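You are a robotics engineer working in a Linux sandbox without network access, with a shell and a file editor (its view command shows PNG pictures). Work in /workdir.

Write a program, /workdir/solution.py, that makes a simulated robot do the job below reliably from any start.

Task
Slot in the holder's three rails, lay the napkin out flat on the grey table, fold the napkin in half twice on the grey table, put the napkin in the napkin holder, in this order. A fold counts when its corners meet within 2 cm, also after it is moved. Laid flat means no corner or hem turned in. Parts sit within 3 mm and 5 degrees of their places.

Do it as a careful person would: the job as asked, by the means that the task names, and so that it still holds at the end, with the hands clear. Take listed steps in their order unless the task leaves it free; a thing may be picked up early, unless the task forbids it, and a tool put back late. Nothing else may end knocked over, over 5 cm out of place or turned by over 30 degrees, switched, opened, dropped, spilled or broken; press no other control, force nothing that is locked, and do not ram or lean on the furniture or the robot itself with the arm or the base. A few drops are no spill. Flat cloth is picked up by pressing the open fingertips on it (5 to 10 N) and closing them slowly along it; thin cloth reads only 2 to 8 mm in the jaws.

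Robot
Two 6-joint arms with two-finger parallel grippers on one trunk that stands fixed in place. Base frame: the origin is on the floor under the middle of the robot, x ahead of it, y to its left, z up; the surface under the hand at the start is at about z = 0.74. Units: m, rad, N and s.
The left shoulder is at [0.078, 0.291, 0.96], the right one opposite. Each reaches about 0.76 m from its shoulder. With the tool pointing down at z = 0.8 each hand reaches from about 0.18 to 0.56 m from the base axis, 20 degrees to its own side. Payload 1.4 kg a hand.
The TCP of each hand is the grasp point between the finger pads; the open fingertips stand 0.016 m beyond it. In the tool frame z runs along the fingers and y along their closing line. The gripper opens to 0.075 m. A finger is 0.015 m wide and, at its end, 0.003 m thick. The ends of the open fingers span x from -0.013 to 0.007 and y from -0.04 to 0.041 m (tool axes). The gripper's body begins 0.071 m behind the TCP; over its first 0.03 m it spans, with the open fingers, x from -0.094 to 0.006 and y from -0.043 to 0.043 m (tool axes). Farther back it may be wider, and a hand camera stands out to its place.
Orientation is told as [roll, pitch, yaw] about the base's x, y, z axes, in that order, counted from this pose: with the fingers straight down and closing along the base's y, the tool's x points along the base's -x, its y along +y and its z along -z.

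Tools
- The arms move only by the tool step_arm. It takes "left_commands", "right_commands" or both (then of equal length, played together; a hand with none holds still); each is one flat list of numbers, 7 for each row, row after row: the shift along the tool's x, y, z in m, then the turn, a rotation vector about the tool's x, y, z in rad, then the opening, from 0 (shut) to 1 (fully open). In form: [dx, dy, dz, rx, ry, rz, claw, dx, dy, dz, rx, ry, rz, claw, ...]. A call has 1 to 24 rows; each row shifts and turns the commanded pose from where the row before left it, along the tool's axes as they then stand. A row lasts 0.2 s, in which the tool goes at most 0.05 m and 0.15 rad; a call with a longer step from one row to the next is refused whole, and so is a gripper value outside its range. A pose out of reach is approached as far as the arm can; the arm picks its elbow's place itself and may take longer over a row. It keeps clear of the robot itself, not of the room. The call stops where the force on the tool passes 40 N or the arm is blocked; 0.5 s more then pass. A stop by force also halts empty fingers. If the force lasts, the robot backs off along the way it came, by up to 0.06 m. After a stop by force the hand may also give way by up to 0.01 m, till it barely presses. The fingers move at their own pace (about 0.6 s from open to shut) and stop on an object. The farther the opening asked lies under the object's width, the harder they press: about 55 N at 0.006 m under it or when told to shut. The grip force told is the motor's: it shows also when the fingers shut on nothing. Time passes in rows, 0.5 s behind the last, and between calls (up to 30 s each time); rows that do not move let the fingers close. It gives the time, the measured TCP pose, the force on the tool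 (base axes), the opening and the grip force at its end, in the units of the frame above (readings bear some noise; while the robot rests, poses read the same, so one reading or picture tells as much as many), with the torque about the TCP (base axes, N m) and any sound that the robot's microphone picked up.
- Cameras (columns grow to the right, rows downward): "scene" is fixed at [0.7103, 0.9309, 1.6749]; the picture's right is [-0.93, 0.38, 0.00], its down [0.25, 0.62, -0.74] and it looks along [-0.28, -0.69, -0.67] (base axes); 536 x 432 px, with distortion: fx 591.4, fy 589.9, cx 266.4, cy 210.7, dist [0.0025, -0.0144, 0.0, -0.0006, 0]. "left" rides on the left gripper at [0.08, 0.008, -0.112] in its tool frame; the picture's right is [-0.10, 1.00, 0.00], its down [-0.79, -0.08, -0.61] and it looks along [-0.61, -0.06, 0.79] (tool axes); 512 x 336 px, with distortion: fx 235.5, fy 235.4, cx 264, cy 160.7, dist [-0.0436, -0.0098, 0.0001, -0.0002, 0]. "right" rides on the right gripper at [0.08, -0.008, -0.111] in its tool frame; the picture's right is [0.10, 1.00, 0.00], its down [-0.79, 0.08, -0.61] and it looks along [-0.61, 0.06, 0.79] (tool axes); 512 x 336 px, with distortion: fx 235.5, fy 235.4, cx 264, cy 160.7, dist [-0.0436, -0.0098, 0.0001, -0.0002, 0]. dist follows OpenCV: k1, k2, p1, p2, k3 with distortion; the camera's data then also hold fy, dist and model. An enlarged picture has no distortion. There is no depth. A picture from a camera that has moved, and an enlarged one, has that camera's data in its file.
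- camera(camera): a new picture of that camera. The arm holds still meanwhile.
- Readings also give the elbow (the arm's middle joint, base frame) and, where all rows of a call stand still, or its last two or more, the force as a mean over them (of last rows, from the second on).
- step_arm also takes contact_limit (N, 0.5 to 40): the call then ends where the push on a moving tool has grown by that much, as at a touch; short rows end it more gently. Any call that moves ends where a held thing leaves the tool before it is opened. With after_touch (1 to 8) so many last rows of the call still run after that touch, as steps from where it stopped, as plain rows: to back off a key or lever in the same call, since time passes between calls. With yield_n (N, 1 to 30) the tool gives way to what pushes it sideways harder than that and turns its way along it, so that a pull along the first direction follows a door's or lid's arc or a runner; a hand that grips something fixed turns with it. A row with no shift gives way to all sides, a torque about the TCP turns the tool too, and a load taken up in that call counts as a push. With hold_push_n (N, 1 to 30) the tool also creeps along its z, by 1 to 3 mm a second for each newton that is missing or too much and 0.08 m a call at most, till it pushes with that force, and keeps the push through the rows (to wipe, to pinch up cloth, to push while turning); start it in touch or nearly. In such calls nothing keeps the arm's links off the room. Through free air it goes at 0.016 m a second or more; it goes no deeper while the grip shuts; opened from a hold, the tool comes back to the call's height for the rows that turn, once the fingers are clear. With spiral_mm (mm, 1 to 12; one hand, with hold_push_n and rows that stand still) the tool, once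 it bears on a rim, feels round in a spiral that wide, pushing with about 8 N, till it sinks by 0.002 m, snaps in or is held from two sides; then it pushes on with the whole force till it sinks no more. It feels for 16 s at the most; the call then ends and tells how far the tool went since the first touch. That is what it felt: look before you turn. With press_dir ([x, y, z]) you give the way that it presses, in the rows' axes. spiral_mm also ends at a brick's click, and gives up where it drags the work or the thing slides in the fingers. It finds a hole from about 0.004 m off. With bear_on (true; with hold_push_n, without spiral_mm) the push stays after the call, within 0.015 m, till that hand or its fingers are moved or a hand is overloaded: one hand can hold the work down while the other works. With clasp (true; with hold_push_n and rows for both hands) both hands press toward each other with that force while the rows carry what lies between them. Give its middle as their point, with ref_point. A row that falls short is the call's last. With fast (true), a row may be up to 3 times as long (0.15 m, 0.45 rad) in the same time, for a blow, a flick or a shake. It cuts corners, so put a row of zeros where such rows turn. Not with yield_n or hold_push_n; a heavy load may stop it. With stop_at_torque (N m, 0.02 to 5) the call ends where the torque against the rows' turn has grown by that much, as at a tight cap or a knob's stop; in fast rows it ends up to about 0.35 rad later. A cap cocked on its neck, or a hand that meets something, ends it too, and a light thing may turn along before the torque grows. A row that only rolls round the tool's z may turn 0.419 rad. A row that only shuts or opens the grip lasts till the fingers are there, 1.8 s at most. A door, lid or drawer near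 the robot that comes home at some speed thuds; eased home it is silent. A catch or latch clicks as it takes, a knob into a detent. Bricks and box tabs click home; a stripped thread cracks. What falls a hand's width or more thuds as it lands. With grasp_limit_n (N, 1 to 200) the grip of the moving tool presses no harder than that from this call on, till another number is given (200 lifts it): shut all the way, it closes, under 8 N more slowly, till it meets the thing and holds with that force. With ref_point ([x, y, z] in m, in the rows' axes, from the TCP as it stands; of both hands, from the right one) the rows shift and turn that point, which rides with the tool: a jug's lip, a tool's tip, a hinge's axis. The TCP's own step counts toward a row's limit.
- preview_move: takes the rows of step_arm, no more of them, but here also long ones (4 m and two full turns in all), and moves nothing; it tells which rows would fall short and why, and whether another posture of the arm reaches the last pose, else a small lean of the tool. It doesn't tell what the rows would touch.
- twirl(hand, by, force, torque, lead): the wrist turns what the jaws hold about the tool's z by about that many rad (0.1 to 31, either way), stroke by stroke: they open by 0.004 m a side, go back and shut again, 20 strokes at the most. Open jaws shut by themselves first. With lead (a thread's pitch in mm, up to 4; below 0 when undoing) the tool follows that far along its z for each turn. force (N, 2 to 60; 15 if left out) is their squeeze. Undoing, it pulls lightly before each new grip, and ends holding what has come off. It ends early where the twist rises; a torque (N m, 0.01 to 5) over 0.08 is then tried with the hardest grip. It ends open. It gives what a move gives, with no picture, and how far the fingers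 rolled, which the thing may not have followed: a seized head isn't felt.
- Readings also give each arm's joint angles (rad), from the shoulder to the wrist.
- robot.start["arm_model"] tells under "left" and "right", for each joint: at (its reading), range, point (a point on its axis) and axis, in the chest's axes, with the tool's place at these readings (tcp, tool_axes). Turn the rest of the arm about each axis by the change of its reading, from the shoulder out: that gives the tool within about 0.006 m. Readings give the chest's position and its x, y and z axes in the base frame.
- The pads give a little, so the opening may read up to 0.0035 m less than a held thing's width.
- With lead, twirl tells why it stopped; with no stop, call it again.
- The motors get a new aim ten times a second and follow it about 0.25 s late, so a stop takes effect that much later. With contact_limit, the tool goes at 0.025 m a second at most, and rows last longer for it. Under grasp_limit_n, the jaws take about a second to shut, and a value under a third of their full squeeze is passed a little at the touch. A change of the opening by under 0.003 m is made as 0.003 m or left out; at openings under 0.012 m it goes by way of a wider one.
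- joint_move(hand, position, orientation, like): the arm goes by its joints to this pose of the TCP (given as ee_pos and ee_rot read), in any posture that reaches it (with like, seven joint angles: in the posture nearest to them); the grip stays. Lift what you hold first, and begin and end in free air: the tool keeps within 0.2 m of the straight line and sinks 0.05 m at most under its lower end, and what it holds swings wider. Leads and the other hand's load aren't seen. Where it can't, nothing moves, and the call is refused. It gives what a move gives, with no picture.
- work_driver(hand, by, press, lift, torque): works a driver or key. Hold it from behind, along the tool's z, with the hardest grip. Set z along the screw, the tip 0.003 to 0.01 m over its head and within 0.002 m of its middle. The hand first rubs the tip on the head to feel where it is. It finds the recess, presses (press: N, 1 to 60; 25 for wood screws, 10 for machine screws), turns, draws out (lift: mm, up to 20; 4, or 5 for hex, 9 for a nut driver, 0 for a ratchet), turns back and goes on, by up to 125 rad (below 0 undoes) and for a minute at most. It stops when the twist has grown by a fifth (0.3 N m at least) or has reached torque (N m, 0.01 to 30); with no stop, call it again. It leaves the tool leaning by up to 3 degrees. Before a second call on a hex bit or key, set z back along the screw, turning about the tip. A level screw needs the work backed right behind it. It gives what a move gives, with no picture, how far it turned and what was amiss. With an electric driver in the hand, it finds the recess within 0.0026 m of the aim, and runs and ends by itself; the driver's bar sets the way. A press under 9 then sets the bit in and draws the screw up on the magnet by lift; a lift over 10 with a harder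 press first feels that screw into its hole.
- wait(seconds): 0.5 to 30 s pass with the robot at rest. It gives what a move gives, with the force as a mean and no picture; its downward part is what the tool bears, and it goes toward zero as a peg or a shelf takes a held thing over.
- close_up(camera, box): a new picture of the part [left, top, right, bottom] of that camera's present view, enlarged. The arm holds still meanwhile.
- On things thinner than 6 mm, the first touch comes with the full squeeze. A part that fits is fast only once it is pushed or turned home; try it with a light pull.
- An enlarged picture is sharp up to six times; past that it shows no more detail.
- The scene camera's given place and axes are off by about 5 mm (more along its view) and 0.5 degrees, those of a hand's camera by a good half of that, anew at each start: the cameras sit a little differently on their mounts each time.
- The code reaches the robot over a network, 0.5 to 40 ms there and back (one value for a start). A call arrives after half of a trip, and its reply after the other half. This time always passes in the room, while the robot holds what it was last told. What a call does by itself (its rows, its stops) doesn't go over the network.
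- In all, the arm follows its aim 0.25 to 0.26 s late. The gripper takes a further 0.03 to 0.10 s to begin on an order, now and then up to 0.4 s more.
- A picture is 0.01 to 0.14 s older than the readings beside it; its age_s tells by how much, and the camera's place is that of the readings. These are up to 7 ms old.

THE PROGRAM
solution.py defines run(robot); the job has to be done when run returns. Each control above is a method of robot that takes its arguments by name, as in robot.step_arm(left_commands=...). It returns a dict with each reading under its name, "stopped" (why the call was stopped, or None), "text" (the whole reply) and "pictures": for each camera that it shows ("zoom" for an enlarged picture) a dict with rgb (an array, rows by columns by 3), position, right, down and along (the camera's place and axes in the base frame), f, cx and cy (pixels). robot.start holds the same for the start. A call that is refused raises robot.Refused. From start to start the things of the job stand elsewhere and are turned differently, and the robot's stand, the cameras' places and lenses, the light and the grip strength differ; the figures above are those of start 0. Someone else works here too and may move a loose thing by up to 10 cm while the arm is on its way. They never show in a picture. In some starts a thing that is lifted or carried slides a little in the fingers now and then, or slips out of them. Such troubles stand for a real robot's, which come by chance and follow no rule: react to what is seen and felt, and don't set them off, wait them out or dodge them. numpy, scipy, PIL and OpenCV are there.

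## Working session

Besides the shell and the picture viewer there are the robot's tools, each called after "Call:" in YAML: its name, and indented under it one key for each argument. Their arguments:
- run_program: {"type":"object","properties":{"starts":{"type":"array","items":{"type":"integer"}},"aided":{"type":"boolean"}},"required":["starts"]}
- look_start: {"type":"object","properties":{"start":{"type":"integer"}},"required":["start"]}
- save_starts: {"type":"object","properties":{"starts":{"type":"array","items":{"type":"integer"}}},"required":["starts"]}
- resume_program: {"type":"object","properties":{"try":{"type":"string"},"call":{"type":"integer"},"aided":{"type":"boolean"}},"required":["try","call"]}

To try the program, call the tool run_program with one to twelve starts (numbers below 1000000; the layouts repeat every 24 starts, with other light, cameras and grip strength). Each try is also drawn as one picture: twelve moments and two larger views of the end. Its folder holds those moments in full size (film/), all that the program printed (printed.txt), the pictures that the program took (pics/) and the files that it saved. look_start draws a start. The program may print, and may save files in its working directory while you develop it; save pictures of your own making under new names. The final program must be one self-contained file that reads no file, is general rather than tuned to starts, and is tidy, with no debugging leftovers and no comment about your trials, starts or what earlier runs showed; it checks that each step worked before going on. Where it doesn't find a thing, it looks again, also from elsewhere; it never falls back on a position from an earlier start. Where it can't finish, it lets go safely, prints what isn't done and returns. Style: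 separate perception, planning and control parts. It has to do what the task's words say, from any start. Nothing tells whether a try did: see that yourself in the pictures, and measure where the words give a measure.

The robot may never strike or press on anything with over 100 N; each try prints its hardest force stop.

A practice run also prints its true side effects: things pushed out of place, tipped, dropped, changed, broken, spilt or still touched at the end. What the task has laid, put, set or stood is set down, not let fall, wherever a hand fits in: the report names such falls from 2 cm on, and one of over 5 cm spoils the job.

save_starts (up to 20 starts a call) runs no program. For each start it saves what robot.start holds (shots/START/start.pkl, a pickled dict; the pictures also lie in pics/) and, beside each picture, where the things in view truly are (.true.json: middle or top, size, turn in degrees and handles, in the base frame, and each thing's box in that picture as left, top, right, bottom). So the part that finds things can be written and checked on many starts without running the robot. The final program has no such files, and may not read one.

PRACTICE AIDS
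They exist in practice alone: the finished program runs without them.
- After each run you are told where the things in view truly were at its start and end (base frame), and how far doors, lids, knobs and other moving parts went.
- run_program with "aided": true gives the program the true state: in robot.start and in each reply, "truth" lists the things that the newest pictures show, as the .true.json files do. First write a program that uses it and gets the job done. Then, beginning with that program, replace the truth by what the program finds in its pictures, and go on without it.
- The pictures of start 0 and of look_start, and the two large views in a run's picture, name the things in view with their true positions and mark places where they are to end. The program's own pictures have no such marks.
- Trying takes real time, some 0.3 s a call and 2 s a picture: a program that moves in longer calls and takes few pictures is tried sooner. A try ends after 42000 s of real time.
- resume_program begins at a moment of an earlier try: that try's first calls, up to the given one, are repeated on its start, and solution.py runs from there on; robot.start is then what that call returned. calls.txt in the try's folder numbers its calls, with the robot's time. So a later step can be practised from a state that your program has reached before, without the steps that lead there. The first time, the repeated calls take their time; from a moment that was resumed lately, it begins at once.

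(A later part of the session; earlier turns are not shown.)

```bash
cd /workdir; cat parts/p44* ; cat parts/p05*; cat sheet.py zc.py st.py
```

```text
# =============================================================================
# Planning: where to take the napkin
# =============================================================================

class Grip:
    """A pinch of cloth next to a tip of its outline. It raises a pleat along the hem that runs toward `toward`.

    tab is how much more cloth is to stand out beyond the fingers."""

    def __init__(self, arm, corner, toward):
        self.arm, self.corner, self.toward = arm, corner, toward
        self.opening, self.tab = 0.05, 0.0
        self.pose, self.cost = None, np.inf

    @property
    def point(self):
        return self.pose @ FINGERTIP

    @property
    def at_corner(self):
        return self.corner.flaw < 2.6

    @property
    def hem(self):
        return max(self.corner.hems, key=lambda hem: hem @ self.toward) if self.at_corner else self.toward

    def plan(self, cloth, holder, lean=0.0):
        """Finds how the hand can stand at the tip, and where. Tells whether it can."""
        self.pose, self.cost = pinch_pose(self.arm, self.corner.point + 0.03 * self.corner.inward, heading(self.hem), 1.6, holder, lean)
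        return self.pose is not None and self.place(cloth, holder)

    def place(self, cloth, holder, margin=0.006):
        """Shifts the pinch to the place nearest to the tip that has both fingers on the cloth. Tells whether there is one."""
        tip, closing = self.corner.point, self.pose.R[:, 1]
        pads = np.array([side * (self.opening / 2 + self.tab) * closing + s * unit(np.cross(closing, UP))
                         for side in (-1, 1) for s in (-0.006, 0.006)])
        shifts = Chart((-0.07, -0.07), (0.07, 0.07), 0.002).points(0.0).reshape(-1, 3)
        depth = ndimage.distance_transform_edt(cloth) * TABLE_CHART.cell
        index = TABLE_CHART.index((tip + shifts)[:, None] + pads)
        fits = ndimage.map_coordinates(depth, np.moveaxis(index, -1, 0), order=1).min(axis=1) > margin
        fits &= np.abs(holder.inverse() @ ((tip + shifts)[:, None] + pads))[..., :2].max(axis=-1).min(axis=1) > BASE_HALF + 0.012
        if not fits.any():
            return False
        point = at_height(tip + shifts[fits][np.linalg.norm(shifts[fits], axis=1).argmin()], TABLE_Z)
        pose = tip_pose(point, self.pose.R)
        if not self.arm.chain.reaches(pose):
            pose = pinch_pose(self.arm, point, tool_yaw(pose), 0.27, holder)[0]
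        self.pose = self.pose if pose is None else pose
        return pose is not None


def backed_off(pose, back=0.09):
    return pose.shifted(-back * pose.R[:, 2])


def grip_choices(napkin):
    """The corner-like tips, and the outermost points all round."""
    choices = [corner for corner in napkin.corners if corner.flaw < 3.5]
    for angle in np.arange(0, 2 * np.pi, np.pi / 8):
        tip = napkin.points[(napkin.points @ direction(angle)).argmax()]
        if all(norm(tip - other.point) > 0.03 for other in choices):
            inward = unit(napkin.points[np.linalg.norm(napkin.points - tip, axis=1) < 0.04].mean(axis=0) - tip)
            choices.append(Corner(tip, inward, (rot(0.7 * UP) @ inward, rot(-0.7 * UP) @ inward), 4.5))
    return choices


def pair_cost(one, two, shun):
    """Small for two tips that may well be the corners of one hem, with one on the left."""
    line, span = unit(two.point - one.point), norm(two.point - one.point)
    cost = 6 * max(0.0, NAPKIN_SIDE - span) + 60 * max(0.0, span - NAPKIN_SIDE - 0.03) + 0.6 * (1 + line[1])
    for corner, toward in ((one, line), (two, -line)):
        cost += np.clip(corner.flaw, 1.4, 4.5) + sum(weight for tip, weight in shun if norm(corner.point - tip) < 0.06)
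        cost += 4 * (1 - max(hem @ toward for hem in corner.hems))
    return cost - 1.5 * min(np.cross(line, one.inward)[2] * np.cross(line, two.inward)[2], 0.4)


def choose_grips(napkin, left, right, holder, shun=()):
    """A grip for each hand, as likely as can be on two corners of one hem. None if there is no pair.

    shun lists tips, each with what it costs to take it."""
    choices = grip_choices(napkin)
    pairs = [(pair_cost(one, two, shun), one, two) for one in choices for two in choices
             if norm(two.point - one.point) > 0.15 and unit(two.point - one.point)[1] < -0.1]
    best, beyond = (np.inf, None), set()
    for cost, one, two in sorted(pairs, key=lambda pair: pair[0])[:40]:
        if cost > best[0]:
            break
        grips = [Grip(left, one, unit(two.point - one.point)), Grip(right, two, unit(one.point - two.point))]
        for lean in (0.0, 0.3, 0.6):
            for grip in grips:
                if (grip.arm, grip.corner) in beyond or not grip.plan(napkin.mask, holder, lean):
                    beyond.add((grip.arm, grip.corner))
            if any((grip.arm, grip.corner) in beyond for grip in grips):
                break
            if min(clearance({grip.arm: backed_off(grip.pose, back) for grip in grips}) for back in (0.0, 0.09)) > 0.03:
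                best = min(best, (cost + sum(max(0.0, grip.cost - 0.4) for grip in grips), grips), key=lambda pair: pair[0])
                break
    return best[1]


def hold_hem(grips):
    """Whether the grips take two corners squarely."""
    return all(grip.at_corner and abs(wrap(tool_yaw(grip.pose) - heading(grip.hem))) < 0.4 for grip in grips)


def trails_near(grips, napkin):
    """Whether the napkin lies on the robot's side of the hands, once these stand abreast."""
    return np.cross(grips[1].point - grips[0].point, napkin.centre - grips[0].point)[2] < 0


def choose_tow(napkin, arms, holder, shun=()):
    """A grip for one hand, on the likeliest corner that it reaches, in a list that is empty if there is none."""
    def cost(corner):
        return corner.flaw + sum(weight for tip, weight in shun if norm(corner.point - tip) < 0.06)

    for corner in sorted(grip_choices(napkin), key=cost):
        for arm in sorted(arms, key=lambda arm: norm((corner.point - arm.chain.base)[:2])):
            grip = Grip(arm, corner, outward(arm, corner.point))
            if grip.plan(napkin.mask, holder):
                return [grip]
    return []


def plan_line(points, holder):
    """Poses for both hands, the left one first, that pinch up one ridge between their points. None if there are none.

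    On a long ridge both cameras stand outside. On a short one the hands stand one behind the other and lean apart."""
    (left, one), (right, two) = points.items()
    yaws = {left: heading(two - one), right: heading(one - two) if norm(two - one) > 0.2 else heading(two - one)}
    choices = []
    for arm, point in points.items():
        poses = [(abs(lean), carry_pose(point, yaws[arm], lean)) for lean in np.arange(-5, 8) * 0.1]
        choices.append([(cost, pose, arm.chain.solve(pose)[0]) for cost, pose in poses if can_pinch(arm, pose, holder)])
    pairs = sorted(((a, b) for a in choices[0] for b in choices[1]), key=lambda pair: pair[0][0] ** 2 + 2 * pair[1][0] ** 2)
    return next(({left: a[1], right: b[1]} for gap in (0.03, 0.022, 0.014) for a, b in pairs
                 if arms_apart({left: a[2], right: b[2]}) > gap), None)
import sys, os, time, pickle  #DEV
np.set_printoptions(precision=4, suppress=True, linewidth=190)  #DEV
DEV = dict(pics=[], t0=time.time(), file=None, truth=None, tag='')  #DEV
def log(*a):  #DEV
    if DEV['file'] is None: DEV['file'] = open('log.txt', 'a', buffering=1) if '/runs/' in os.getcwd() else sys.stdout  #DEV
    print(*a, file=DEV['file'])  #DEV
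def record(rig, camera, picture, reply, view):  #DEV
    watch()  #DEV
    DEV['truth'] = reply.get('truth', DEV['truth']); n = len(DEV['pics']); DEV['pics'].append(n)  #DEV
    os.makedirs('rec', exist_ok=True)  #DEV
    pic = dict(picture); pic['rgb'] = cv2.imencode('.png', picture['rgb'][..., ::-1])[1]  #DEV
    pickle.dump(dict(pic=pic, cam=camera, tag=DEV['tag'], grey=rig.grey[camera], truth=reply.get('truth'), fingers=np.packbits(view.fingers), cal=(view.pose.p, view.pose.R), tools={h: (a.pose.p, a.pose.R) for h, a in rig.arms.items()}, qs={h: a.q for h, a in rig.arms.items()}, lead={h: a.lead for h, a in rig.arms.items()}, lag={h: a.aim_q - a.q for h, a in rig.arms.items()}, r={k: v for k, v in rig.reply.items() if k not in ('pictures', 'text', 'truth')}), open(f'rec/{n:03d}.pkl', 'wb'))  #DEV
    log(f'  pic {n} {camera} {DEV["tag"]}')  #DEV
def trace(rig, chunks):  #DEV
    watch()  #DEV
    for l in rig.reply['text'].splitlines():  #DEV
        if not l.startswith(('left_', 'right_', 'time_s', 'chest', 'left joints allow', 'right joints allow', 'truth', 'stops so far')): log('    TEXT', l[:300])  #DEV
    for a, c in chunks.items(): log(f"    t={rig.reply['time_s']:.1f} real={time.time()-DEV['t0']:.0f} {a.name[0]} n={len(c)} tip={(a.tip*1000).round(1)} miss={(a.miss*1000).round(1)} rot={np.degrees(rotvec(a.goal.R@a.pose.R.T)).round(1)} lag={((a.aim_q-a.q)*1000).round(0)} F={rig.reply[a.name+'_wrist_force']} w={a.width} gf={a.squeeze} {rig.reply['stopped'] or ''}")  #DEV
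def truth(name): return [t for t in DEV['truth'] if t['name'] == name]  #DEV
def start_number(): return int(os.getcwd().split('start')[-1].split('_')[0])  #DEV
DEV['limit'] = 1500  #DEV
def watch():  #DEV
    if '/runs/' in os.getcwd() and time.time() - DEV['t0'] > DEV['limit']: raise KeyboardInterrupt('watchdog')  #DEV
class Counted:  #DEV
    def __init__(s, robot, n=0): s.r = robot; s.start = robot.start; s.Refused = robot.Refused; DEV['calls'] = n  #DEV
    def __getattr__(s, k):  #DEV
        def f(**kw): r = getattr(s.r, k)(**kw); DEV['calls'] += 1; return r  #DEV
        return f  #DEV
def checkpoint(b, name, **extra):  #DEV
    c = b.calibration; d = dict(start=b.rig.robot.start, calls=DEV['calls'], state=c.state, spread=c.spread, reply={k: v for k, v in b.rig.reply.items() if k != 'pictures'}, slotted=[(p.p, p.R) for p in b.slotted], extra=extra, arms={h: {k: getattr(a, k) for k in ('aim_q', 'goal_q', 'lead', 'push', 'opening', 'motors')} for h, a in b.rig.arms.items()})  #DEV
    pickle.dump(d, open(f'ck_{name}.pkl', 'wb')); log('CHECKPOINT', name, 'call', DEV['calls'])  #DEV
def restore(cls, robot, file):  #DEV
    DEV['t0'] = time.time(); d = pickle.load(open(file, 'rb')); r = Counted(robot, d['calls']); r.start = d['start']; b = cls(r)  #DEV
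    b.calibration = c = Calibration(b.arms, Pose()); c.state, c.spread = d['state'], d['spread']; b.rig.read(d['reply']); b.slotted = [Pose(*p) for p in d['slotted']]  #DEV
    for h, a in b.rig.arms.items():  #DEV
        a.__dict__.update(d['arms'][h]); a.calibrate(c.state[c.part[a]][:6], c.state[c.part[a]][6:])  #DEV
    return b, d['extra']  #DEV
def napkin_truth(tag=''):  #DEV
    for t in (truth('napkin') if DEV['truth'] else [])[:1]:  #DEV
        oc = np.array(t['own_corners']); log('NAPKIN', tag, 'open', t['lies_open'], 'top', t['top_z'], (oc * 1000).round().astype(int).tolist(), 'sides', (np.linalg.norm(oc - np.roll(oc, 1, 0), axis=1) * 1000).round())  #DEV
def rail_truth(rail, holder):  #DEV
    if not DEV['truth']: return  #DEV
    H = [t for t in truth('napkin holder') if 'centre' in t]; R = truth('rhinestone rail')  #DEV
    if not H or not R: return log('    truth: none')  #DEV
    H = flat_pose(at_height(H[0]['centre'], TABLE_Z), np.radians(H[0]['yaw'] + 90)); mine = holder.inverse() @ rail  #DEV
    t = min(R, key=lambda t: norm(H.inverse() @ t['centre'] - mine.p))  #DEV
    log('    truth: rail', ((H.inverse() @ t['centre']) * 1000).round(), 'yaw', t['yaw'], 'tilt', t['tilt'], t['foot_top_z'], 'believed', (mine.p * 1000).round(1), round(np.degrees(mine.yaw), 1), 'holder', H.p[:2], round(np.degrees(H.yaw)))  #DEV
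def rails_truth():  #DEV
    H = [t for t in truth('napkin holder') if 'centre' in t] if DEV['truth'] else []  #DEV
    if not H: return None  #DEV
    H = flat_pose(at_height(H[0]['centre'], TABLE_Z), np.radians(H[0]['yaw'] + 90))  #DEV
    return [((H.inverse() @ t['centre']) * 1000).round().astype(int).tolist() + [t['tilt']] for t in truth('rhinestone rail')]  #DEV
def zoom(rig, tag, point, reach=.2): DEV['tag'] = tag; rig.zoom(np.array(point), reach); napkin_truth(tag)  #DEV
def corners_true(): t = truth('napkin') if DEV['truth'] else []; return np.array(t[0]['own_corners']) if t else None  #DEV
def fold_truth(tag):  #DEV
    c = corners_true()  #DEV
    if c is not None: log(tag, 'xy gaps', np.sort(np.linalg.norm(c[:, None, :2] - c[None, :, :2], axis=-1)[np.triu_indices(4, 1)] * 1000).round())  #DEV
def peep(rig, tag, arms):  #DEV
    if DEV.get('peep') or not arms: DEV['tag'] = tag; [rig.look(c) for c in [a.name for a in arms] or ['scene']]  #DEV
# python3 sheet.py run cols scale [first last | cam= | tag=] : contact sheet of recorded pictures
from lib import *
runs=sorted(glob.glob('/workdir/runs/'+sys.argv[1])); cols=int(sys.argv[2]); sc=float(sys.argv[3]); sel=sys.argv[4:]
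os.system('rm -f view/a.png'); ims=[]
for run in runs:
    for f in sorted(glob.glob(run+'/rec/*.pkl')):
        n=int(f[-7:-4]); d=pickle.load(open(f,'rb')); ok=True
        for s in sel:
            if s.startswith('cam='): ok&=d['cam'] in s[4:].split(',')
            elif s.startswith('tag='): ok&=any(d['tag'].startswith(t) for t in s[4:].split(','))
            elif '-' in s: a,b=s.split('-'); ok&=int(a)<=n<=int(b)
            else: ok&=n in map(int,s.split(','))
        if not ok: continue
        im=cv2.imdecode(d['pic']['rgb'],1); im=cv2.resize(im,None,fx=sc,fy=sc,interpolation=cv2.INTER_AREA if sc<1 else cv2.INTER_CUBIC)
        text(im,f"{run.split('start')[-1]}:{n} {d['cam'][0]} {d['tag']}"); ims.append(im)
grid(ims,'view/a.png',cols); print(len(ims))
# python3 zc.py runglobs tag cols cell [rounds a-b]: scene zooms drawn on the table plan, with true corners
from lib import *
os.system('rm -f view/a.png'); ims=[]; cols=int(sys.argv[3]); cell=float(sys.argv[4]); R=float(sys.argv[6]) if len(sys.argv)>6 else .22
for run in sorted(sum([glob.glob('runs/'+g) for g in sys.argv[1].split(',')],[])):
    fs=[f for f in sorted(glob.glob(run+'/rec/*.pkl')) if any(pickle.load(open(f,'rb'))['tag'].startswith(t) for t in sys.argv[2].split(','))]
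    for k,f in eval(f'list(enumerate(fs))[{sys.argv[5] if len(sys.argv)>5 else ":"}]'):
        d=load(f); v=d['view']; T=[t for t in (d['truth'] or []) if t['name']=='napkin']; n=Napkin([Sight(v)]) if not T else None
        c=np.array(T[0]['centre']) if T else n.centre if n.found else v.on_level(v.size/2,TABLE_Z); ch=Chart(c-R,c+R,cell); px=v.project(ch.points(TABLE_Z+.001))
        im=np.dstack([v.sample(v.rgb[...,j],px) for j in (2,1,0)]); im=np.clip(im*(165/np.exp(v.grey[2])),0,255).astype(np.uint8)
        if T:
            for p in np.array(T[0]['own_corners']): dots(im,ch.index(v.on_level(v.project(p),TABLE_Z))[::-1],(0,255,0),1,1.6)
        im=im[::-1,::-1].copy(); text(im,f"{run.split('start')[-1]}:{k} {T[0]['lies_open'] if T else ''}"); ims.append(im)
grid(ims,'view/a.png',cols); print(len(ims))
import sys,glob,re
for d in sorted(glob.glob('runs/'+sys.argv[1])):
    out=[]; real=''
    for l in open(d+'/log.txt'):
        if l.startswith('    t='): real=l.split()[1][5:]
        elif l.startswith('NAPKIN check'): out.append(' >'+re.search(r'open (\S+)',l)[1][1:]+' |')
        elif l.startswith('NAPKIN z-let'): out.append(' let'+re.search(r'open (\S+)',l)[1][1:])
        elif l.startswith('GRIPS'): out.append(' '+l.split()[-1].replace('away','A').replace('toward','T'))
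        elif l.startswith(('TOW','SHORT','TAKE','FIX','TIDY')): out.append(' '+l.split()[0])
        elif l.startswith(('FOLD1','FOLD2','PUT','DONE','HALT','FOLD no','ERROR','watchdog')): out.append(' '+re.sub(r'\.? +',' ',l.strip())[:50])
        elif 'TEXT' in l and 'left the tool' not in l:
            w=' !'+('body' if 'body' in l else 'other' if 'other arm' in l else 'blocked' if 'blocked' in l else 'force' if 'force' in l else 'sound' if 'sound' in l or 'thud' in l else 'joint')
            if out[-1:]!=[w]: out.append(w)
    print(d.split('start')[-1]+':',''.join(out),f'[{real}]')
```

```bash
cd /workdir; python st.py 'runs/043_start{25,50,67,72,79,45}' 2>/dev/null | head -5; for s in 25 50 67 72; do python st.py "runs/043_start$s"; done
```

```text
(no output)
```

```bash
cd /workdir; python st.py '043_start*'; python sheet.py 043_start67 4 0.75 tag=landed,tab,pressed,drawn cam=right | tail -1
```

```text
1002:  >.37 | T6 >.87 | A18:0.9 let.76 >.78 | T18 >.87 | A6:0.9 let.91 >.94 | T18 >.81 | A18:0.5 let.86 >.86 | T6 >.79 | A18:0.9b let.82 >.85 | T18 >.82 | A6:0.5 let.87 >.89 | T18 >.82 | A18:0.5 let.84 >.86 | T6 >.91 | A18:0.9 let.83 >.85 | T18 HALT the napkin is not laid out flat [1382]
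1038:  >.32 | T18 >.74 | T6 >.81 | A6:0.9b >.87 | T18 >.71 | A18:0.9 let.79 >.84 | T18 >.78 | T18 >.57 | A18:0.9 !other >.73 | T18 >.76 | A18:0.5 let.67 >.39 | HALT the napkin was not found [995]
25:  >.33 | T6 >.45 | A6:0.9b let.97 >.0 | T6 >.87 | A18:0.5 let.76 >.76 | T18 >.78 | A6:0.9b let.79 >.82 | T6 >.79 | A6:0.9b let.8 >.88 | T6 >.86 | A6:0.9 let.81 >.82 | T6 >.77 | A18:0.9 let.71 >.72 | T18 >.78 | A6:0.9 let.89 >.94 | T6 HALT the napkin is not laid out flat [1606]
40:  >.36 | A18:0.9 >.5 | T6 >.51 | A18:0.9b >.71 | T6 >.77 | A6:0.9 >.75 | T18 >.79 | A6:0.9b let.69 >.75 | T6 >.67 | A18:0.5 let.8 >.79 | T6 >.78 | A18:0.5 let.78 >.8 | T18 >.78 | A18:0.9b let.77 >.78 | T6 >.8 | A18:0.9 let.78 HALT the napkin is not laid out flat [1506]
45:  >.34 | T6 >.8 | A18:0.9 let.77 >.78 | T6 >.78 | A6:0.5 let.82 >.84 | T18 >.81 | A6:0.9 let.84 >.85 | T6 >.83 | A6:0.9b let.79 >.8 | T6 >.85 | A6:0.9 let.84 >.86 | T6 >.88 | A6:0.9 >.81 | T6 >.89 | A18:0.5 >.72 | T6 HALT the napkin is not laid out flat [1496]
50:  >.32 | T18 >.81 | T18 >.8 | A6:0.9b let.95 >.98 | T6 >.89 | A18:0.5 let.83 >.86 | T6 >.85 | A6:0.9 let.75 >.75 | T6 >.86 | A18:0.9b let.75 >.79 | T18 >.74 | A6:0.9b let.83 >.85 | T6 >.81 | A18:0.9b let.8 >.82 | T6 >.79 | A18:0.9 let.78 HALT the napkin is not laid out flat [1499]
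58:  !body HALT a rail was not found [226]
62:  >.32 | T6 >.72 | A18:0.9b let.75 >.75 | T18 >.67 | A18:0.9b let.69 >.75 | T6 >.61 | A18:0.5 let.63 >.64 | A6:0.9 let.6 !other >.62 | T18 >.64 | T18 TOW >.35 | T6 >.53 | A6:0.9b >.86 | T18 TOW >.43 | T18 !other TOW >.4 | T18 >.47 | A6:0.9 HALT the napkin is not laid out flat [1483]
67:  >.33 | T6 TOW >.29 | T6 >.84 | A6:0.5 let.82 >.86 | T6 >.84 | A18:0.9b let.84 >.85 | T6 >.84 | A6:0.9 let.85 >.89 | T18 >.79 | A18:0.9b let.84 >.88 | A18:0.9 >.77 | T6 >.85 | A18:0.5 let.87 >.88 | T6 >.84 | A18:0.9b let.82 >.85 | T6 HALT the napkin is not laid out flat [1476]
72:  >.37 | A6:0.5 >.47 | T18 >.91 | A18:0.5 let.79 >.8 | T6 >.8 | A18:0.9b let.76 >.78 | T18 >.82 | A6:0.5 let.89 >.91 | T6 >.82 | A18:0.9 let.79 >.85 | T6 >.81 | A18:0.9 let.84 >.87 | T6 >.87 | A18:0.5 let.82 >.83 | T18 >.82 | A18:0.5 let.81 HALT the napkin is not laid out flat [1404]
79:  >.34 | T18 >.82 | A18:0.9 let.92 >.94 | T6 >.85 | A6:0.5 let.85 >.87 | T6 >.81 | A6:0.5 let.79 >.81 | T6 >.83 | A18:0.9b let.73 >.76 | T6 >.78 | A18:0.5 let.76 >.81 | T18 >.78 | A18:0.5 let.78 >.78 | T18 >.79 | A6:0.5 let.81 >.84 | T18 HALT the napkin is not laid out flat [1455]
92:  >.35 | T18 !other >.78 | A18:0.9 let.93 >.94 | T18 >.91 | A18:0.9 let.85 >.87 | T6 >.84 | A6:0.5 let.89 >.9 | T18 >.8 | A18:0.9 let.86 >.88 | T18 >.79 | A18:0.9b let.76 >.8 | T6 >.85 | A18:0.9 let.84 >.84 | T18 >.79 | A18:0.5 let.79 >.83 | T6 HALT the napkin is not laid out flat [1458]
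15
```

View /workdir/view/a.png

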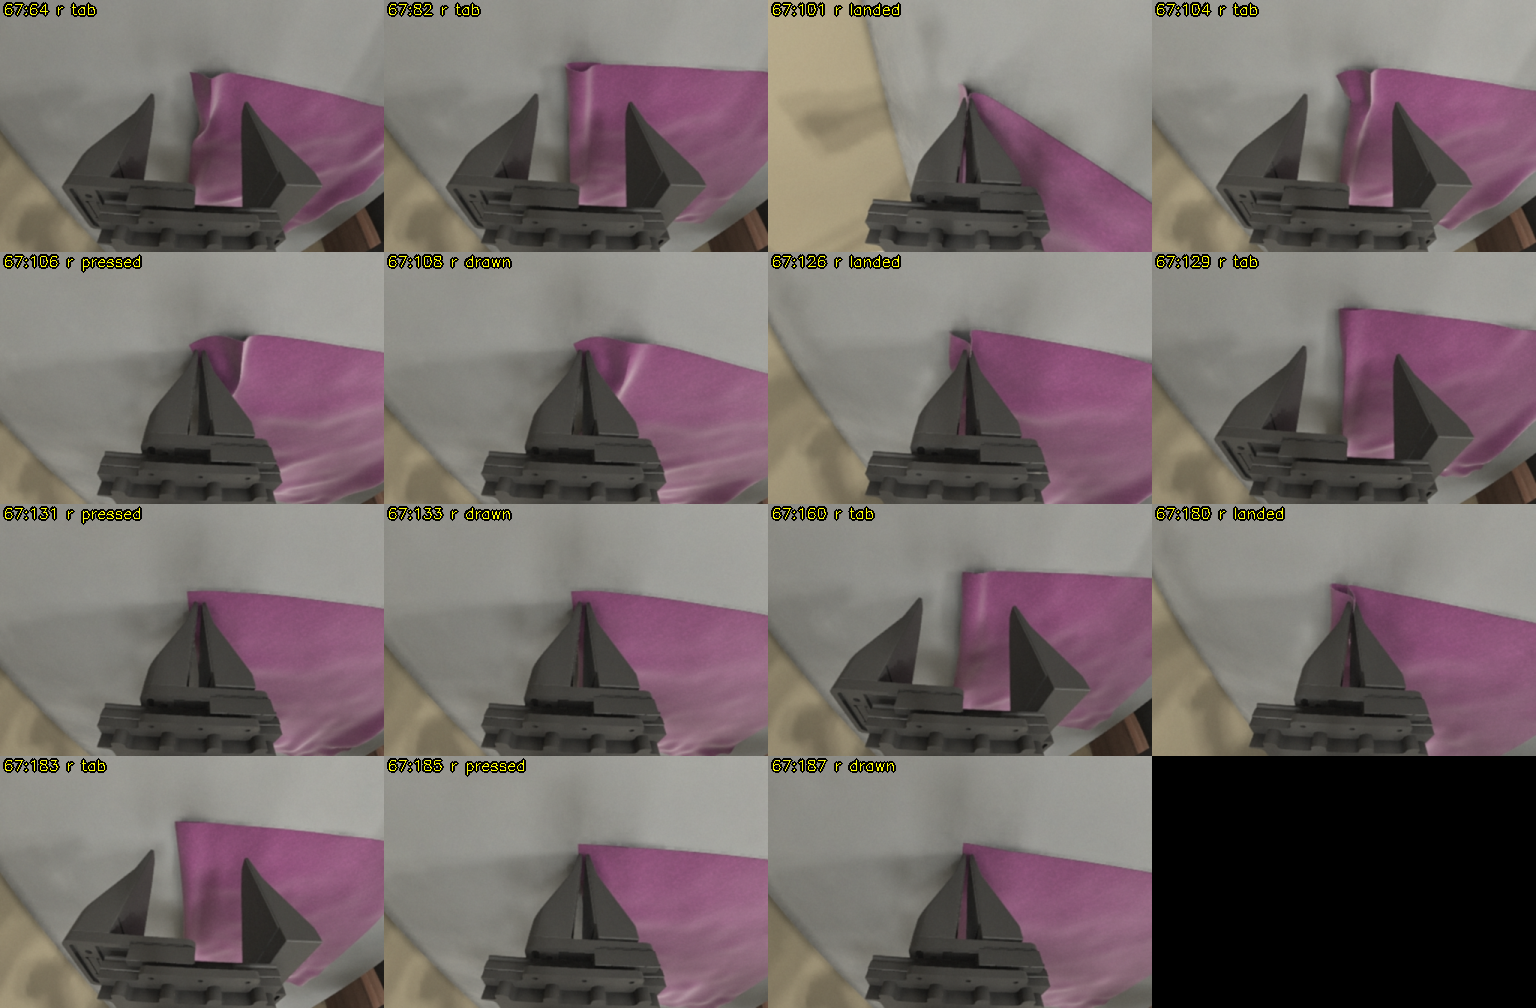

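```bash
cd /workdir; sed -n '/def hang/,/def try_once/p' parts_039/p74*; cat parts/p42*
```

```text
    def hang(self, grips, top):
        """Lifts both grips till the hem hangs across at top, and draws it taut. Gives the hands' yaws and span."""
        rig, hands = self.rig, self.hands
        begin = {grip.arm: tool_yaw(grip.pose) for grip in grips}
        yaws = {grip.arm: begin[grip.arm] + wrap(-grip.arm.side * np.pi / 2 - heading(grip.hem)) for grip in grips}
        line, middle = rig.left.tip - rig.right.tip, at_height((rig.left.tip + rig.right.tip) / 2, TABLE_Z + 0.12)
        span = min(norm(line) - 0.005, 0.33)
        rig.move({arm: Way(arm.goal.shifted(0.08 * UP)) for arm in yaws},
                 *[hands.abreast({arm: begin[arm] + part * (yaws[arm] - begin[arm]) for arm in yaws}, middle + part * (top - middle),
                                 direction(heading(line) + part * wrap(np.pi / 2 - heading(line))), span + part * max(0.0, 0.18 - span))
                   for part in (0.25, 0.5, 0.75, 1.0)], speed=0.03)
        most = 0.283 if hold_near_hem(grips) else 0.4
        span = hands.stretch(yaws, top, self.ACROSS, max(span, 0.18), most)
        zoom(rig, 'z-hang', top - 0.15 * UP, 0.2); log(f'HANG span {span:.3f} yaws {np.round(list(yaws.values()), 2)}')  #DEV
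        return yaws, span

    def draw_down(self, yaws, span, stations):
        """Takes both hands through stations of x, height and tilt. Tells whether they still hold the napkin."""
        if len(self.hands.holding()) == 2:
            self.rig.move(*[self.hands.abreast(yaws, self.place(x, height, span + 0.025), self.ACROSS, span, tilt)
                            for x, height, tilt in stations], speed=0.025, free=False)
        return len(self.hands.holding()) == 2

    def lay_away(self, grips):
        """Lays the napkin with its free hem near the robot. Gives where the hands let go, or None if one lost it."""
        yaws, span = self.hang(grips, self.place(self.NEAR, self.HANG))
        if not self.draw_down(yaws, span, np.linspace([self.NEAR, self.HANG, 0.0], [self.NEAR + 0.3, 0.015, 0.3], 6)[1:]):
            return None
        ends = [arm.tip for arm in yaws]
        self.hands.let_go(list(yaws))
        return ends

    def lay_toward(self, grips):
        """Lays the napkin with the held hem near the robot, and draws the pleat out. Gives [], or None if a hand lost it."""
        far, low, length = self.NEAR + 0.36, self.NEAR + 0.105, 0.11
        yaws, span = self.hang(grips, self.place(far, 0.3))
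        if DEV.get('variant') == 0: stages = [[*np.linspace([far, 0.27, 0.5], [low, 0.035, 0.25], 6)], [(low + 0.022, 0.012, 0.25)]]  #DEV
        elif DEV.get('variant') == 1: stages = [[*np.linspace([far, 0.27, 0.5], [low + 0.09, 0.1, 0.2], 4), (low, 0.045, -0.6), (low - 0.02, 0.032, -0.6)], [(low - 0.008, 0.008, -0.6)], [(low - 0.012, 0.007, 0.2)]]; length = 0.08  #DEV
        else: stages = [[*np.linspace([far, 0.27, 0.5], [low + 0.09, 0.1, 0.2], 4), (low, 0.045, -0.3), (low - 0.02, 0.032, -0.3)], [(low - 0.005, 0.008, -0.3)], [(low - 0.005, 0.007, 0.08)]]; length = 0.085  #DEV
        for k, stations in enumerate(stages):  #DEV
            if not self.draw_down(yaws, span, stations): return None  #DEV
            zoom(self.rig, f'z-land{k}', self.place(low, 0.02), 0.17); peep(self.rig, f'land{k}', yaws)  #DEV
        self.hands.draw_out({arm: tip_pose(at_height(arm.goal @ FINGERTIP, TABLE_Z + 0.002), arm.goal.R) for arm in yaws},
                            {arm: np.array([-length, 0.005 * arm.side, 0.0]) for arm in yaws}, 0.05)
        return []

    def try_once(self, napkin, shun, may_finish):


def tip_pose(tip, axes):
    """The tool's pose that has its fingertips at this point."""
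    return Pose(np.asarray(tip, float) - axes @ FINGERTIP, axes)


def outward(arm, point):
    return direction(heading(np.asarray(point) - arm.chain.base))


def carry_pose(tip, yaw, lean=0.0):
    """The fingers leaning by so much about their closing line, away from the camera's side."""
    return tip_pose(tip, tool_axes(yaw, lean * direction(yaw)))


def arms_apart(joints):
    """The gap between two arms at these joint angles."""
    return balls_apart(*(arm.chain.body(q) for arm, q in joints.items()))


def clearance(poses):
    return arms_apart({arm: arm.chain.solve(pose)[0] for arm, pose in poses.items()})


def route_clearance(joints, stages):
    """The least gap between the arms, or one and the stand, on swings through stages of joint angles."""
    gaps = []
    for stage in stages:
        for part in np.linspace(0.1, 1, 10):
            now = {arm: q + part * (stage.get(arm, q) - q) for arm, q in joints.items()}
            gaps += [arms_apart(now)] + [arm.chain.off_stand(now[arm]) + 0.013 for arm in stage]
        joints = {**joints, **stage}
    return min(gaps)


def plan_route(joints, goals, idle):
    """Stages of poses that take the arms from these joint angles to their goals, clear of the robot. Idle arms may make way."""
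    singly = [{arm: pose} for arm, pose in goals.items()]
    aside = {arm: rest_pose(arm) for arm in joints if arm in goals or arm in idle}
    halfway = {arm: arm.chain.forward((joints[arm] + arm.chain.solve(pose)[0]) / 2) for arm, pose in goals.items()}
    routes = [[goals], singly, singly[::-1]]
    routes += [[{arm: pose.shifted([out, 0.0, 0.0]) for arm, pose in halfway.items()}, goals] for out in (0.05, 0.1)]
    routes += [[{arm: pose}, goals] for arm, pose in aside.items()] + [[aside, goals]]
    best = (-np.inf, None)
    for route in routes:
        gap = route_clearance(joints, [{arm: arm.chain.solve(pose)[0] for arm, pose in stage.items()} for stage in route])
        best = (gap, route) if gap > best[0] + 0.003 else best
        if gap > 0.025:
            break
    if best[0] < .025 or best[1] is not routes[0]: log(f'  ROUTE gap {best[0]:.3f}', [i for i, r in enumerate(routes) if r is best[1]], [[a.name for a in s] for s in best[1]])  #DEV
    return best[1]


def off_holder(arm, q, holder):
    return off_box(arm.chain.body(q)[9:], holder, (BASE_HALF, BASE_HALF, PEARL_Z + PEARL_RADIUS))


def can_pinch(arm, pose, holder):
    """Whether the arm reaches this low pose with something to spare, clear of the stand and the holder."""
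    wrist = pose @ [-0.044, 0.0, -0.185] - arm.chain.base
    if norm(wrist[:2]) > 0.545 or abs(wrap(tool_yaw(pose) - heading(wrist))) > 2.0:
        return False
    q, reached = arm.chain.solve(pose.shifted(0.008 * outward(arm, pose.p)))
    return reached and arm.chain.off_stand(q) > 0.022 and off_holder(arm, q, holder) > -0.008


def pinch_pose(arm, point, yaw, swerve, holder, lean=0.0):
    """A reachable pose with both fingertips level at this point, turned from yaw by swerve at most, and its cost.

    It leans by lean or more, if it can."""
    turns = np.arange(-int(swerve / 0.13), int(swerve / 0.13) + 1) * 0.13
    for cost, turn, lean in sorted((abs(turn) + 0.8 * abs(part - lean), turn, part) for turn in turns
                                   for part in np.arange(-6, 7) * 0.1):
        pose = carry_pose(point, yaw + turn, lean)
        if can_pinch(arm, pose, holder):
            return pose, cost
    return None, np.inf


def view_pose(arm, target, yaw, height, slant=0.31):
    """A reachable pose from which the arm's camera, about so high, sees the target clear of the fingers."""
    sight = unit([-0.3, 0.0, 0.95])
    for back in np.arange(0.0, 0.4, 0.03):
        for lift in (height, height - 0.03, height - 0.06):
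            eye = target + lift * (UP - slant * direction(yaw)) - back * outward(arm, target)
            eye[0] = max(eye[0], NEAREST_X)
            axes = tool_axes(yaw)
            turn = np.cross(axes @ sight, unit(target - eye))
            axes = rot(unit(turn) * np.arcsin(norm(turn))) @ axes
            pose = Pose(eye - axes @ arm.mount.p, axes)
            q, reached = arm.chain.solve(pose)
            if reached and pose.p[0] > NEAREST_X and pose.p[2] > TABLE_Z + 0.1 and arm.chain.off_stand(q) > 0.02:
                return pose
    return None


def rest_pose(arm):
    return carry_pose([0.29, 0.42 * arm.side, 0.94], 0.0)


def tool_yaw(pose):
    """The yaw that tool_axes takes for this pose, lean aside."""
    lean = np.cross(-UP, pose.R[:, 2])
    upright = rot(-unit(lean) * np.arccos(np.clip(-pose.R[2, 2], -1, 1))) @ pose.R
    return heading(-upright[:, 0])
```

```bash
cd /workdir; cat parts/p30* parts/p32*; sed -n '/def check_sheet/,$p' parts/p70*
```

```text
# =============================================================================
# Perception: the napkin
# =============================================================================

TABLE_CHART = Chart((0.1, -0.75), (0.9, 0.5), 0.002)


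class Corner:
    """A tip of the napkin's outline. flaw is small where it looks like one of its own corners, lying flat."""

    def __init__(self, point, inward, hems, flaw):
        self.point, self.inward, self.hems, self.flaw = point, inward, hems, flaw


class Sight:
    """What one picture shows of purple cloth, drawn on the table's plan."""

    def __init__(self, view, z=TABLE_Z + 0.001):
        self.view, self.z = view, z
        points = TABLE_CHART.points(z)
        pixels = view.project(points)
        ahead = (points - view.pose.p) @ view.pose.R[:, 2] > 0.6 * np.linalg.norm(points - view.pose.p, axis=-1)
        self.known = ahead & view.shows(pixels, 2) & (view.sample(view.fingers, pixels) == 0)
        self.distance = np.where(self.known, np.linalg.norm(points - view.pose.p, axis=-1), np.inf)
        self.purple = view.sample(view.purple, pixels) * self.known
        self.light = view.sample(view.light, pixels)
        strong = self.purple[self.purple > 0.18]
        self.level = 0.5 * np.median(strong) if strong.size else 0.18
        cloth = cv2.morphologyEx((self.purple > self.level).astype(np.uint8), cv2.MORPH_OPEN, np.ones((2, 2), np.uint8))
        self.cloth = ndimage.binary_fill_holes(cloth)

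    def outline(self, region):
        """Points 1.5 mm apart round the cloth that lies in the region, and which of them are truly seen."""
        labels = ndimage.label(self.cloth)[0]
        counts = np.bincount(labels[region & self.cloth], minlength=1)
        if counts.max() < 100:
            return np.zeros((0, 3)), np.zeros(0, bool)
        piece = labels == counts.argmax()
        near = ndimage.binary_dilation(piece, iterations=2)
        shade = np.where(ndimage.binary_erosion(piece), 2 * self.level, self.purple * near).astype(np.float32)
        fine = cv2.resize(shade, None, fx=3, fy=3, interpolation=cv2.INTER_LINEAR) > self.level
        ring = max(cv2.findContours(fine.astype(np.uint8), cv2.RETR_EXTERNAL, cv2.CHAIN_APPROX_NONE)[0], key=len)
        ring = ndimage.gaussian_filter1d((ring[:, 0, ::-1] - 1) / 3, 2, axis=0, mode="wrap")
        if cv2.contourArea(ring.astype(np.float32), True) < 0:
            ring = ring[::-1]
        run = np.r_[0, np.cumsum(np.linalg.norm(np.diff(ring, axis=0), axis=1))] * TABLE_CHART.cell
        ring = np.stack([np.interp(np.arange(0, run[-1], 0.0015), run, ring[:, i]) for i in (0, 1)], axis=1)
        seen = ndimage.binary_erosion(self.known, iterations=2)[tuple(np.round(ring).astype(int).T)]
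        return TABLE_CHART.point(ring, self.z), seen

    def corners(self, region):
        points, seen = self.outline(region)
        if len(points) < 60:
            return []
        back, on = np.roll(points, 13, axis=0) - points, np.roll(points, -13, axis=0) - points
        angles = np.arctan2(np.cross(on, back)[:, 2], (on * back).sum(axis=1)) % (2 * np.pi)
        tips = (angles == ndimage.minimum_filter1d(angles, 17, mode="wrap")) & (angles < np.radians(152))
        return [self.corner_at(points, i) for i in np.flatnonzero(tips)
                if seen.take(np.arange(i - 12, i + 13), mode="wrap").all()]

    def corner_at(self, points, index):
        """Fits the two hems that meet at this point of the outline."""
        hems, wobble = [], 0.0
        for sign in (1, -1):
            hem = points.take(index + sign * np.arange(3, 19), axis=0, mode="wrap")
            _, spread, axes = np.linalg.svd(hem - hem.mean(axis=0))
            hems.append((hem.mean(axis=0), axes[0] * np.sign(axes[0] @ (hem[-1] - hem[0]))))
            wobble += spread[1] / 4
        (first, one), (second, two) = hems
        angle, inward = np.arccos(np.clip(one @ two, -1, 1)), unit(one + two)
        meet = first + one * np.linalg.lstsq(np.c_[one, -two], second - first, rcond=None)[0][0]
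        blunt = norm(meet - points[index])
        point = meet if blunt < 0.005 else points[index]
        wedge = np.array([point + a * one + b * two for a in np.linspace(0.005, 0.03, 7) for b in np.linspace(0.005, 0.03, 7)])
        shading = ndimage.map_coordinates(self.light, TABLE_CHART.index(wedge).T, order=1).std()
        flaws = np.array([(angle - np.pi / 2) / 0.2, wobble / 0.001, blunt / 0.003, shading / 0.06])
        corner = Corner(point, inward, (one, two), norm(flaws))
        corner.flaws = flaws  #DEV
        return corner


def find_tip(sight, near, toward):
    """The point of the cloth's outline near this place that lies farthest in a direction. None if none shows."""
    points, seen = sight.outline(np.linalg.norm(TABLE_CHART.points(TABLE_Z) - near, axis=-1) < 0.07)
    points = points[seen & (np.linalg.norm(points - near, axis=1) < 0.07)]
    return at_height(points[(points @ toward).argmax()], TABLE_Z) if len(points) > 20 else None


class Napkin:
    """The napkin as several pictures show it together. found is False if none does."""

    def __init__(self, sights, keep_out=None):
        self.sights = sights
        nearest = np.argmin([sight.distance for sight in sights], axis=0)
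        known = np.any([sight.known for sight in sights], axis=0)
        cloth = np.take_along_axis(np.array([sight.cloth for sight in sights]), nearest[None], axis=0)[0]
        labels = ndimage.label(cloth if keep_out is None else cloth & ~keep_out)[0]
        counts = np.bincount(labels[labels > 0], minlength=1)
        self.found = counts.max() * TABLE_CHART.cell ** 2 > 0.004
        if not self.found:
            return
        self.mask = ndimage.binary_fill_holes(labels == counts.argmax())
        self.points = TABLE_CHART.point(np.argwhere(self.mask), TABLE_Z)
        self.centre, self.area = self.points.mean(axis=0), len(self.points) * TABLE_CHART.cell ** 2
        self.unseen = TABLE_CHART.point(np.argwhere(ndimage.binary_dilation(self.mask, iterations=6) & ~known & ~self.mask),
                                        TABLE_Z)
        self.corners = []
        for corner in sorted((c for sight in sights for c in sight.corners(self.mask)), key=lambda c: c.flaw):
            if all(norm(corner.point - other.point) > 0.025 for other in self.corners):
                self.corners.append(corner)


class Sheet:
    """The napkin lying as a rectangle: frame is its middle, half its half sizes."""

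    RIM = np.array([point for s in np.linspace(-1, 1, 12, endpoint=False) for point in ((s, -1), (1, s), (-s, 1), (-1, -s))])

    def __init__(self, frame, half):
        self.frame, self.half = frame, np.array(half, float)

    @classmethod
    def around(cls, napkin, half):
        """The rectangle of these half sizes, the longer one first, that covers the napkin best."""
        box = cv2.boxPoints(cv2.minAreaRect(napkin.points[:, :2].astype(np.float32)))
        longer = max(box[1] - box[0], box[2] - box[1], key=norm)
        period = np.pi / 2 if half[0] == half[1] else np.pi
        return cls(flat_pose(at_height(box.mean(axis=0), TABLE_Z), wrap(heading(longer), period)), half)

    def at(self, u, v):
        """The point at these parts of the half sizes."""
        return self.frame @ [u * self.half[0], v * self.half[1], 0.0]

    def outline_in(self, sight):
        local = self.frame.inverse() @ TABLE_CHART.points(TABLE_Z)
        points, seen = sight.outline((np.abs(local[..., :2]) < self.half + 0.02).all(axis=-1))
        return points[seen]

    def fitted(self, points, give=0.004):
        """The rectangle that fits outline points best. Its half sizes may give by about so much."""
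        sheet = self
        for scale in (0.02, 0.01, 0.005, 0.003, 0.003):
            local = (sheet.frame.inverse() @ points)[:, :2]
            axis = (np.abs(local) - sheet.half).argmax(axis=1)
            normal = np.eye(2)[axis] * np.sign(local)
            errors = (local * normal).sum(axis=1) - sheet.half[axis]
            slopes = np.c_[normal, local[:, 0] * normal[:, 1] - local[:, 1] * normal[:, 0], np.abs(normal)]
            weights = 1 / (1 + (errors / scale) ** 2) / 0.01 ** 2
            firm = 1 / np.square([0.03, 0.03, 0.3, give, give])
            step = np.linalg.solve(slopes.T @ (weights[:, None] * slopes) + np.diag(firm),
                                   slopes.T @ (weights * errors) + firm * np.r_[0, 0, 0, self.half - sheet.half])
            sheet = Sheet(sheet.frame @ flat_pose([step[0], step[1], 0.0], step[2]), sheet.half + step[3:])
        return sheet

    def faults(self, sight, points):
        """How far the cloth's outline strays from each point of the rim; nan where the picture doesn't show."""
        rim = np.array([self.at(u, v) for u, v in self.RIM])
        shown = ndimage.map_coordinates(ndimage.binary_erosion(sight.known, iterations=6), TABLE_CHART.index(rim).T, order=0)
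        if len(points) == 0:
            return np.full(len(rim), np.nan)
        gaps = np.linalg.norm(rim[:, None, :2] - points[None, :, :2], axis=-1).min(axis=1)
        return np.where(shown, gaps, np.nan)


def measure_sheet(sight, half, keep_out):
    """The cloth in a picture as a rectangle of about these half sizes, and its rim's faults. None if there is none."""
    napkin = Napkin([sight], keep_out)
    guess = Sheet.around(napkin, half) if napkin.found else None
    points = [] if guess is None else guess.outline_in(sight)
    if len(points) < 150:
        return None
    sheet = guess.fitted(points)
    return sheet, sheet.faults(sight, points)
    def check_sheet(self, near, half):
        """The napkin as a sheet, if it lies as a rectangle of these half sizes; else None."""
        self.rest(self.arms)
        DEV['tag'] = 'z-check'  #DEV
        layers = np.prod(SPREAD / half)
        found = measure_sheet(Sight(self.rig.zoom(near, 1.5 * half[0]), near[2] + 0.004 * layers - 0.003), half, self.keep_out)
        napkin_truth(f'check{layers:.0f}')  #DEV
        if found is None:
            return None
        sheet, faults = found
        log('SHEET', (sheet.frame.p[:2] * 1000).round(), round(sheet.frame.yaw, 2), (sheet.half * 2000).round(), 'corners', (faults[:4] * 1000).round(), 'rim', np.sort(faults[4:][np.isfinite(faults[4:])] * 1000)[::-1][:5].round(), 'unseen', np.isnan(faults).sum())  #DEV
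        if 'judge' in DEV: return sheet if DEV['judge'](self, sheet, layers) else None  #DEV
        slack = 0.01 if layers == 1 else 0.02
        return sheet if np.abs(sheet.half - half).max() < slack / 2 + 0.001 and not (faults > slack).any() else None

    def survey(self, near):
        """Looks at the napkin from both sides, and again where part of it was not seen."""
        rig, sights, napkin = self.rig, [], None
        goals = {arm: view_pose(arm, near + [0.0, 0.1 * arm.side, 0.0], -arm.side * np.pi / 2, 0.36, 0.5)
                 for arm in self.arms}
        for _ in range(5):
            goals = {arm: pose for arm, pose in goals.items() if pose is not None}
            if not goals:
                break
            self.travel(goals, JAW_TRAVEL)
            sights += [Sight(rig.look(arm.name)) for arm in goals]
            napkin = Napkin(sights, self.keep_out)
            if not napkin.found or len(napkin.unseen) < 40:
                break
            gap = napkin.unseen[np.linalg.norm(napkin.unseen - napkin.unseen.mean(axis=0), axis=1).argmin()]
            arm = rig.left if gap[1] > 0.05 else rig.right
            self.rest([rig.other(arm)])
            goals = {arm: view_pose(arm, gap, heading(outward(arm, gap)), 0.35)}
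        return napkin
```

```bash
cd /workdir; python zc.py '043_start67,043_start92' z-check 5 0.0014 2:7 && echo ok
```

```text
10
ok
```

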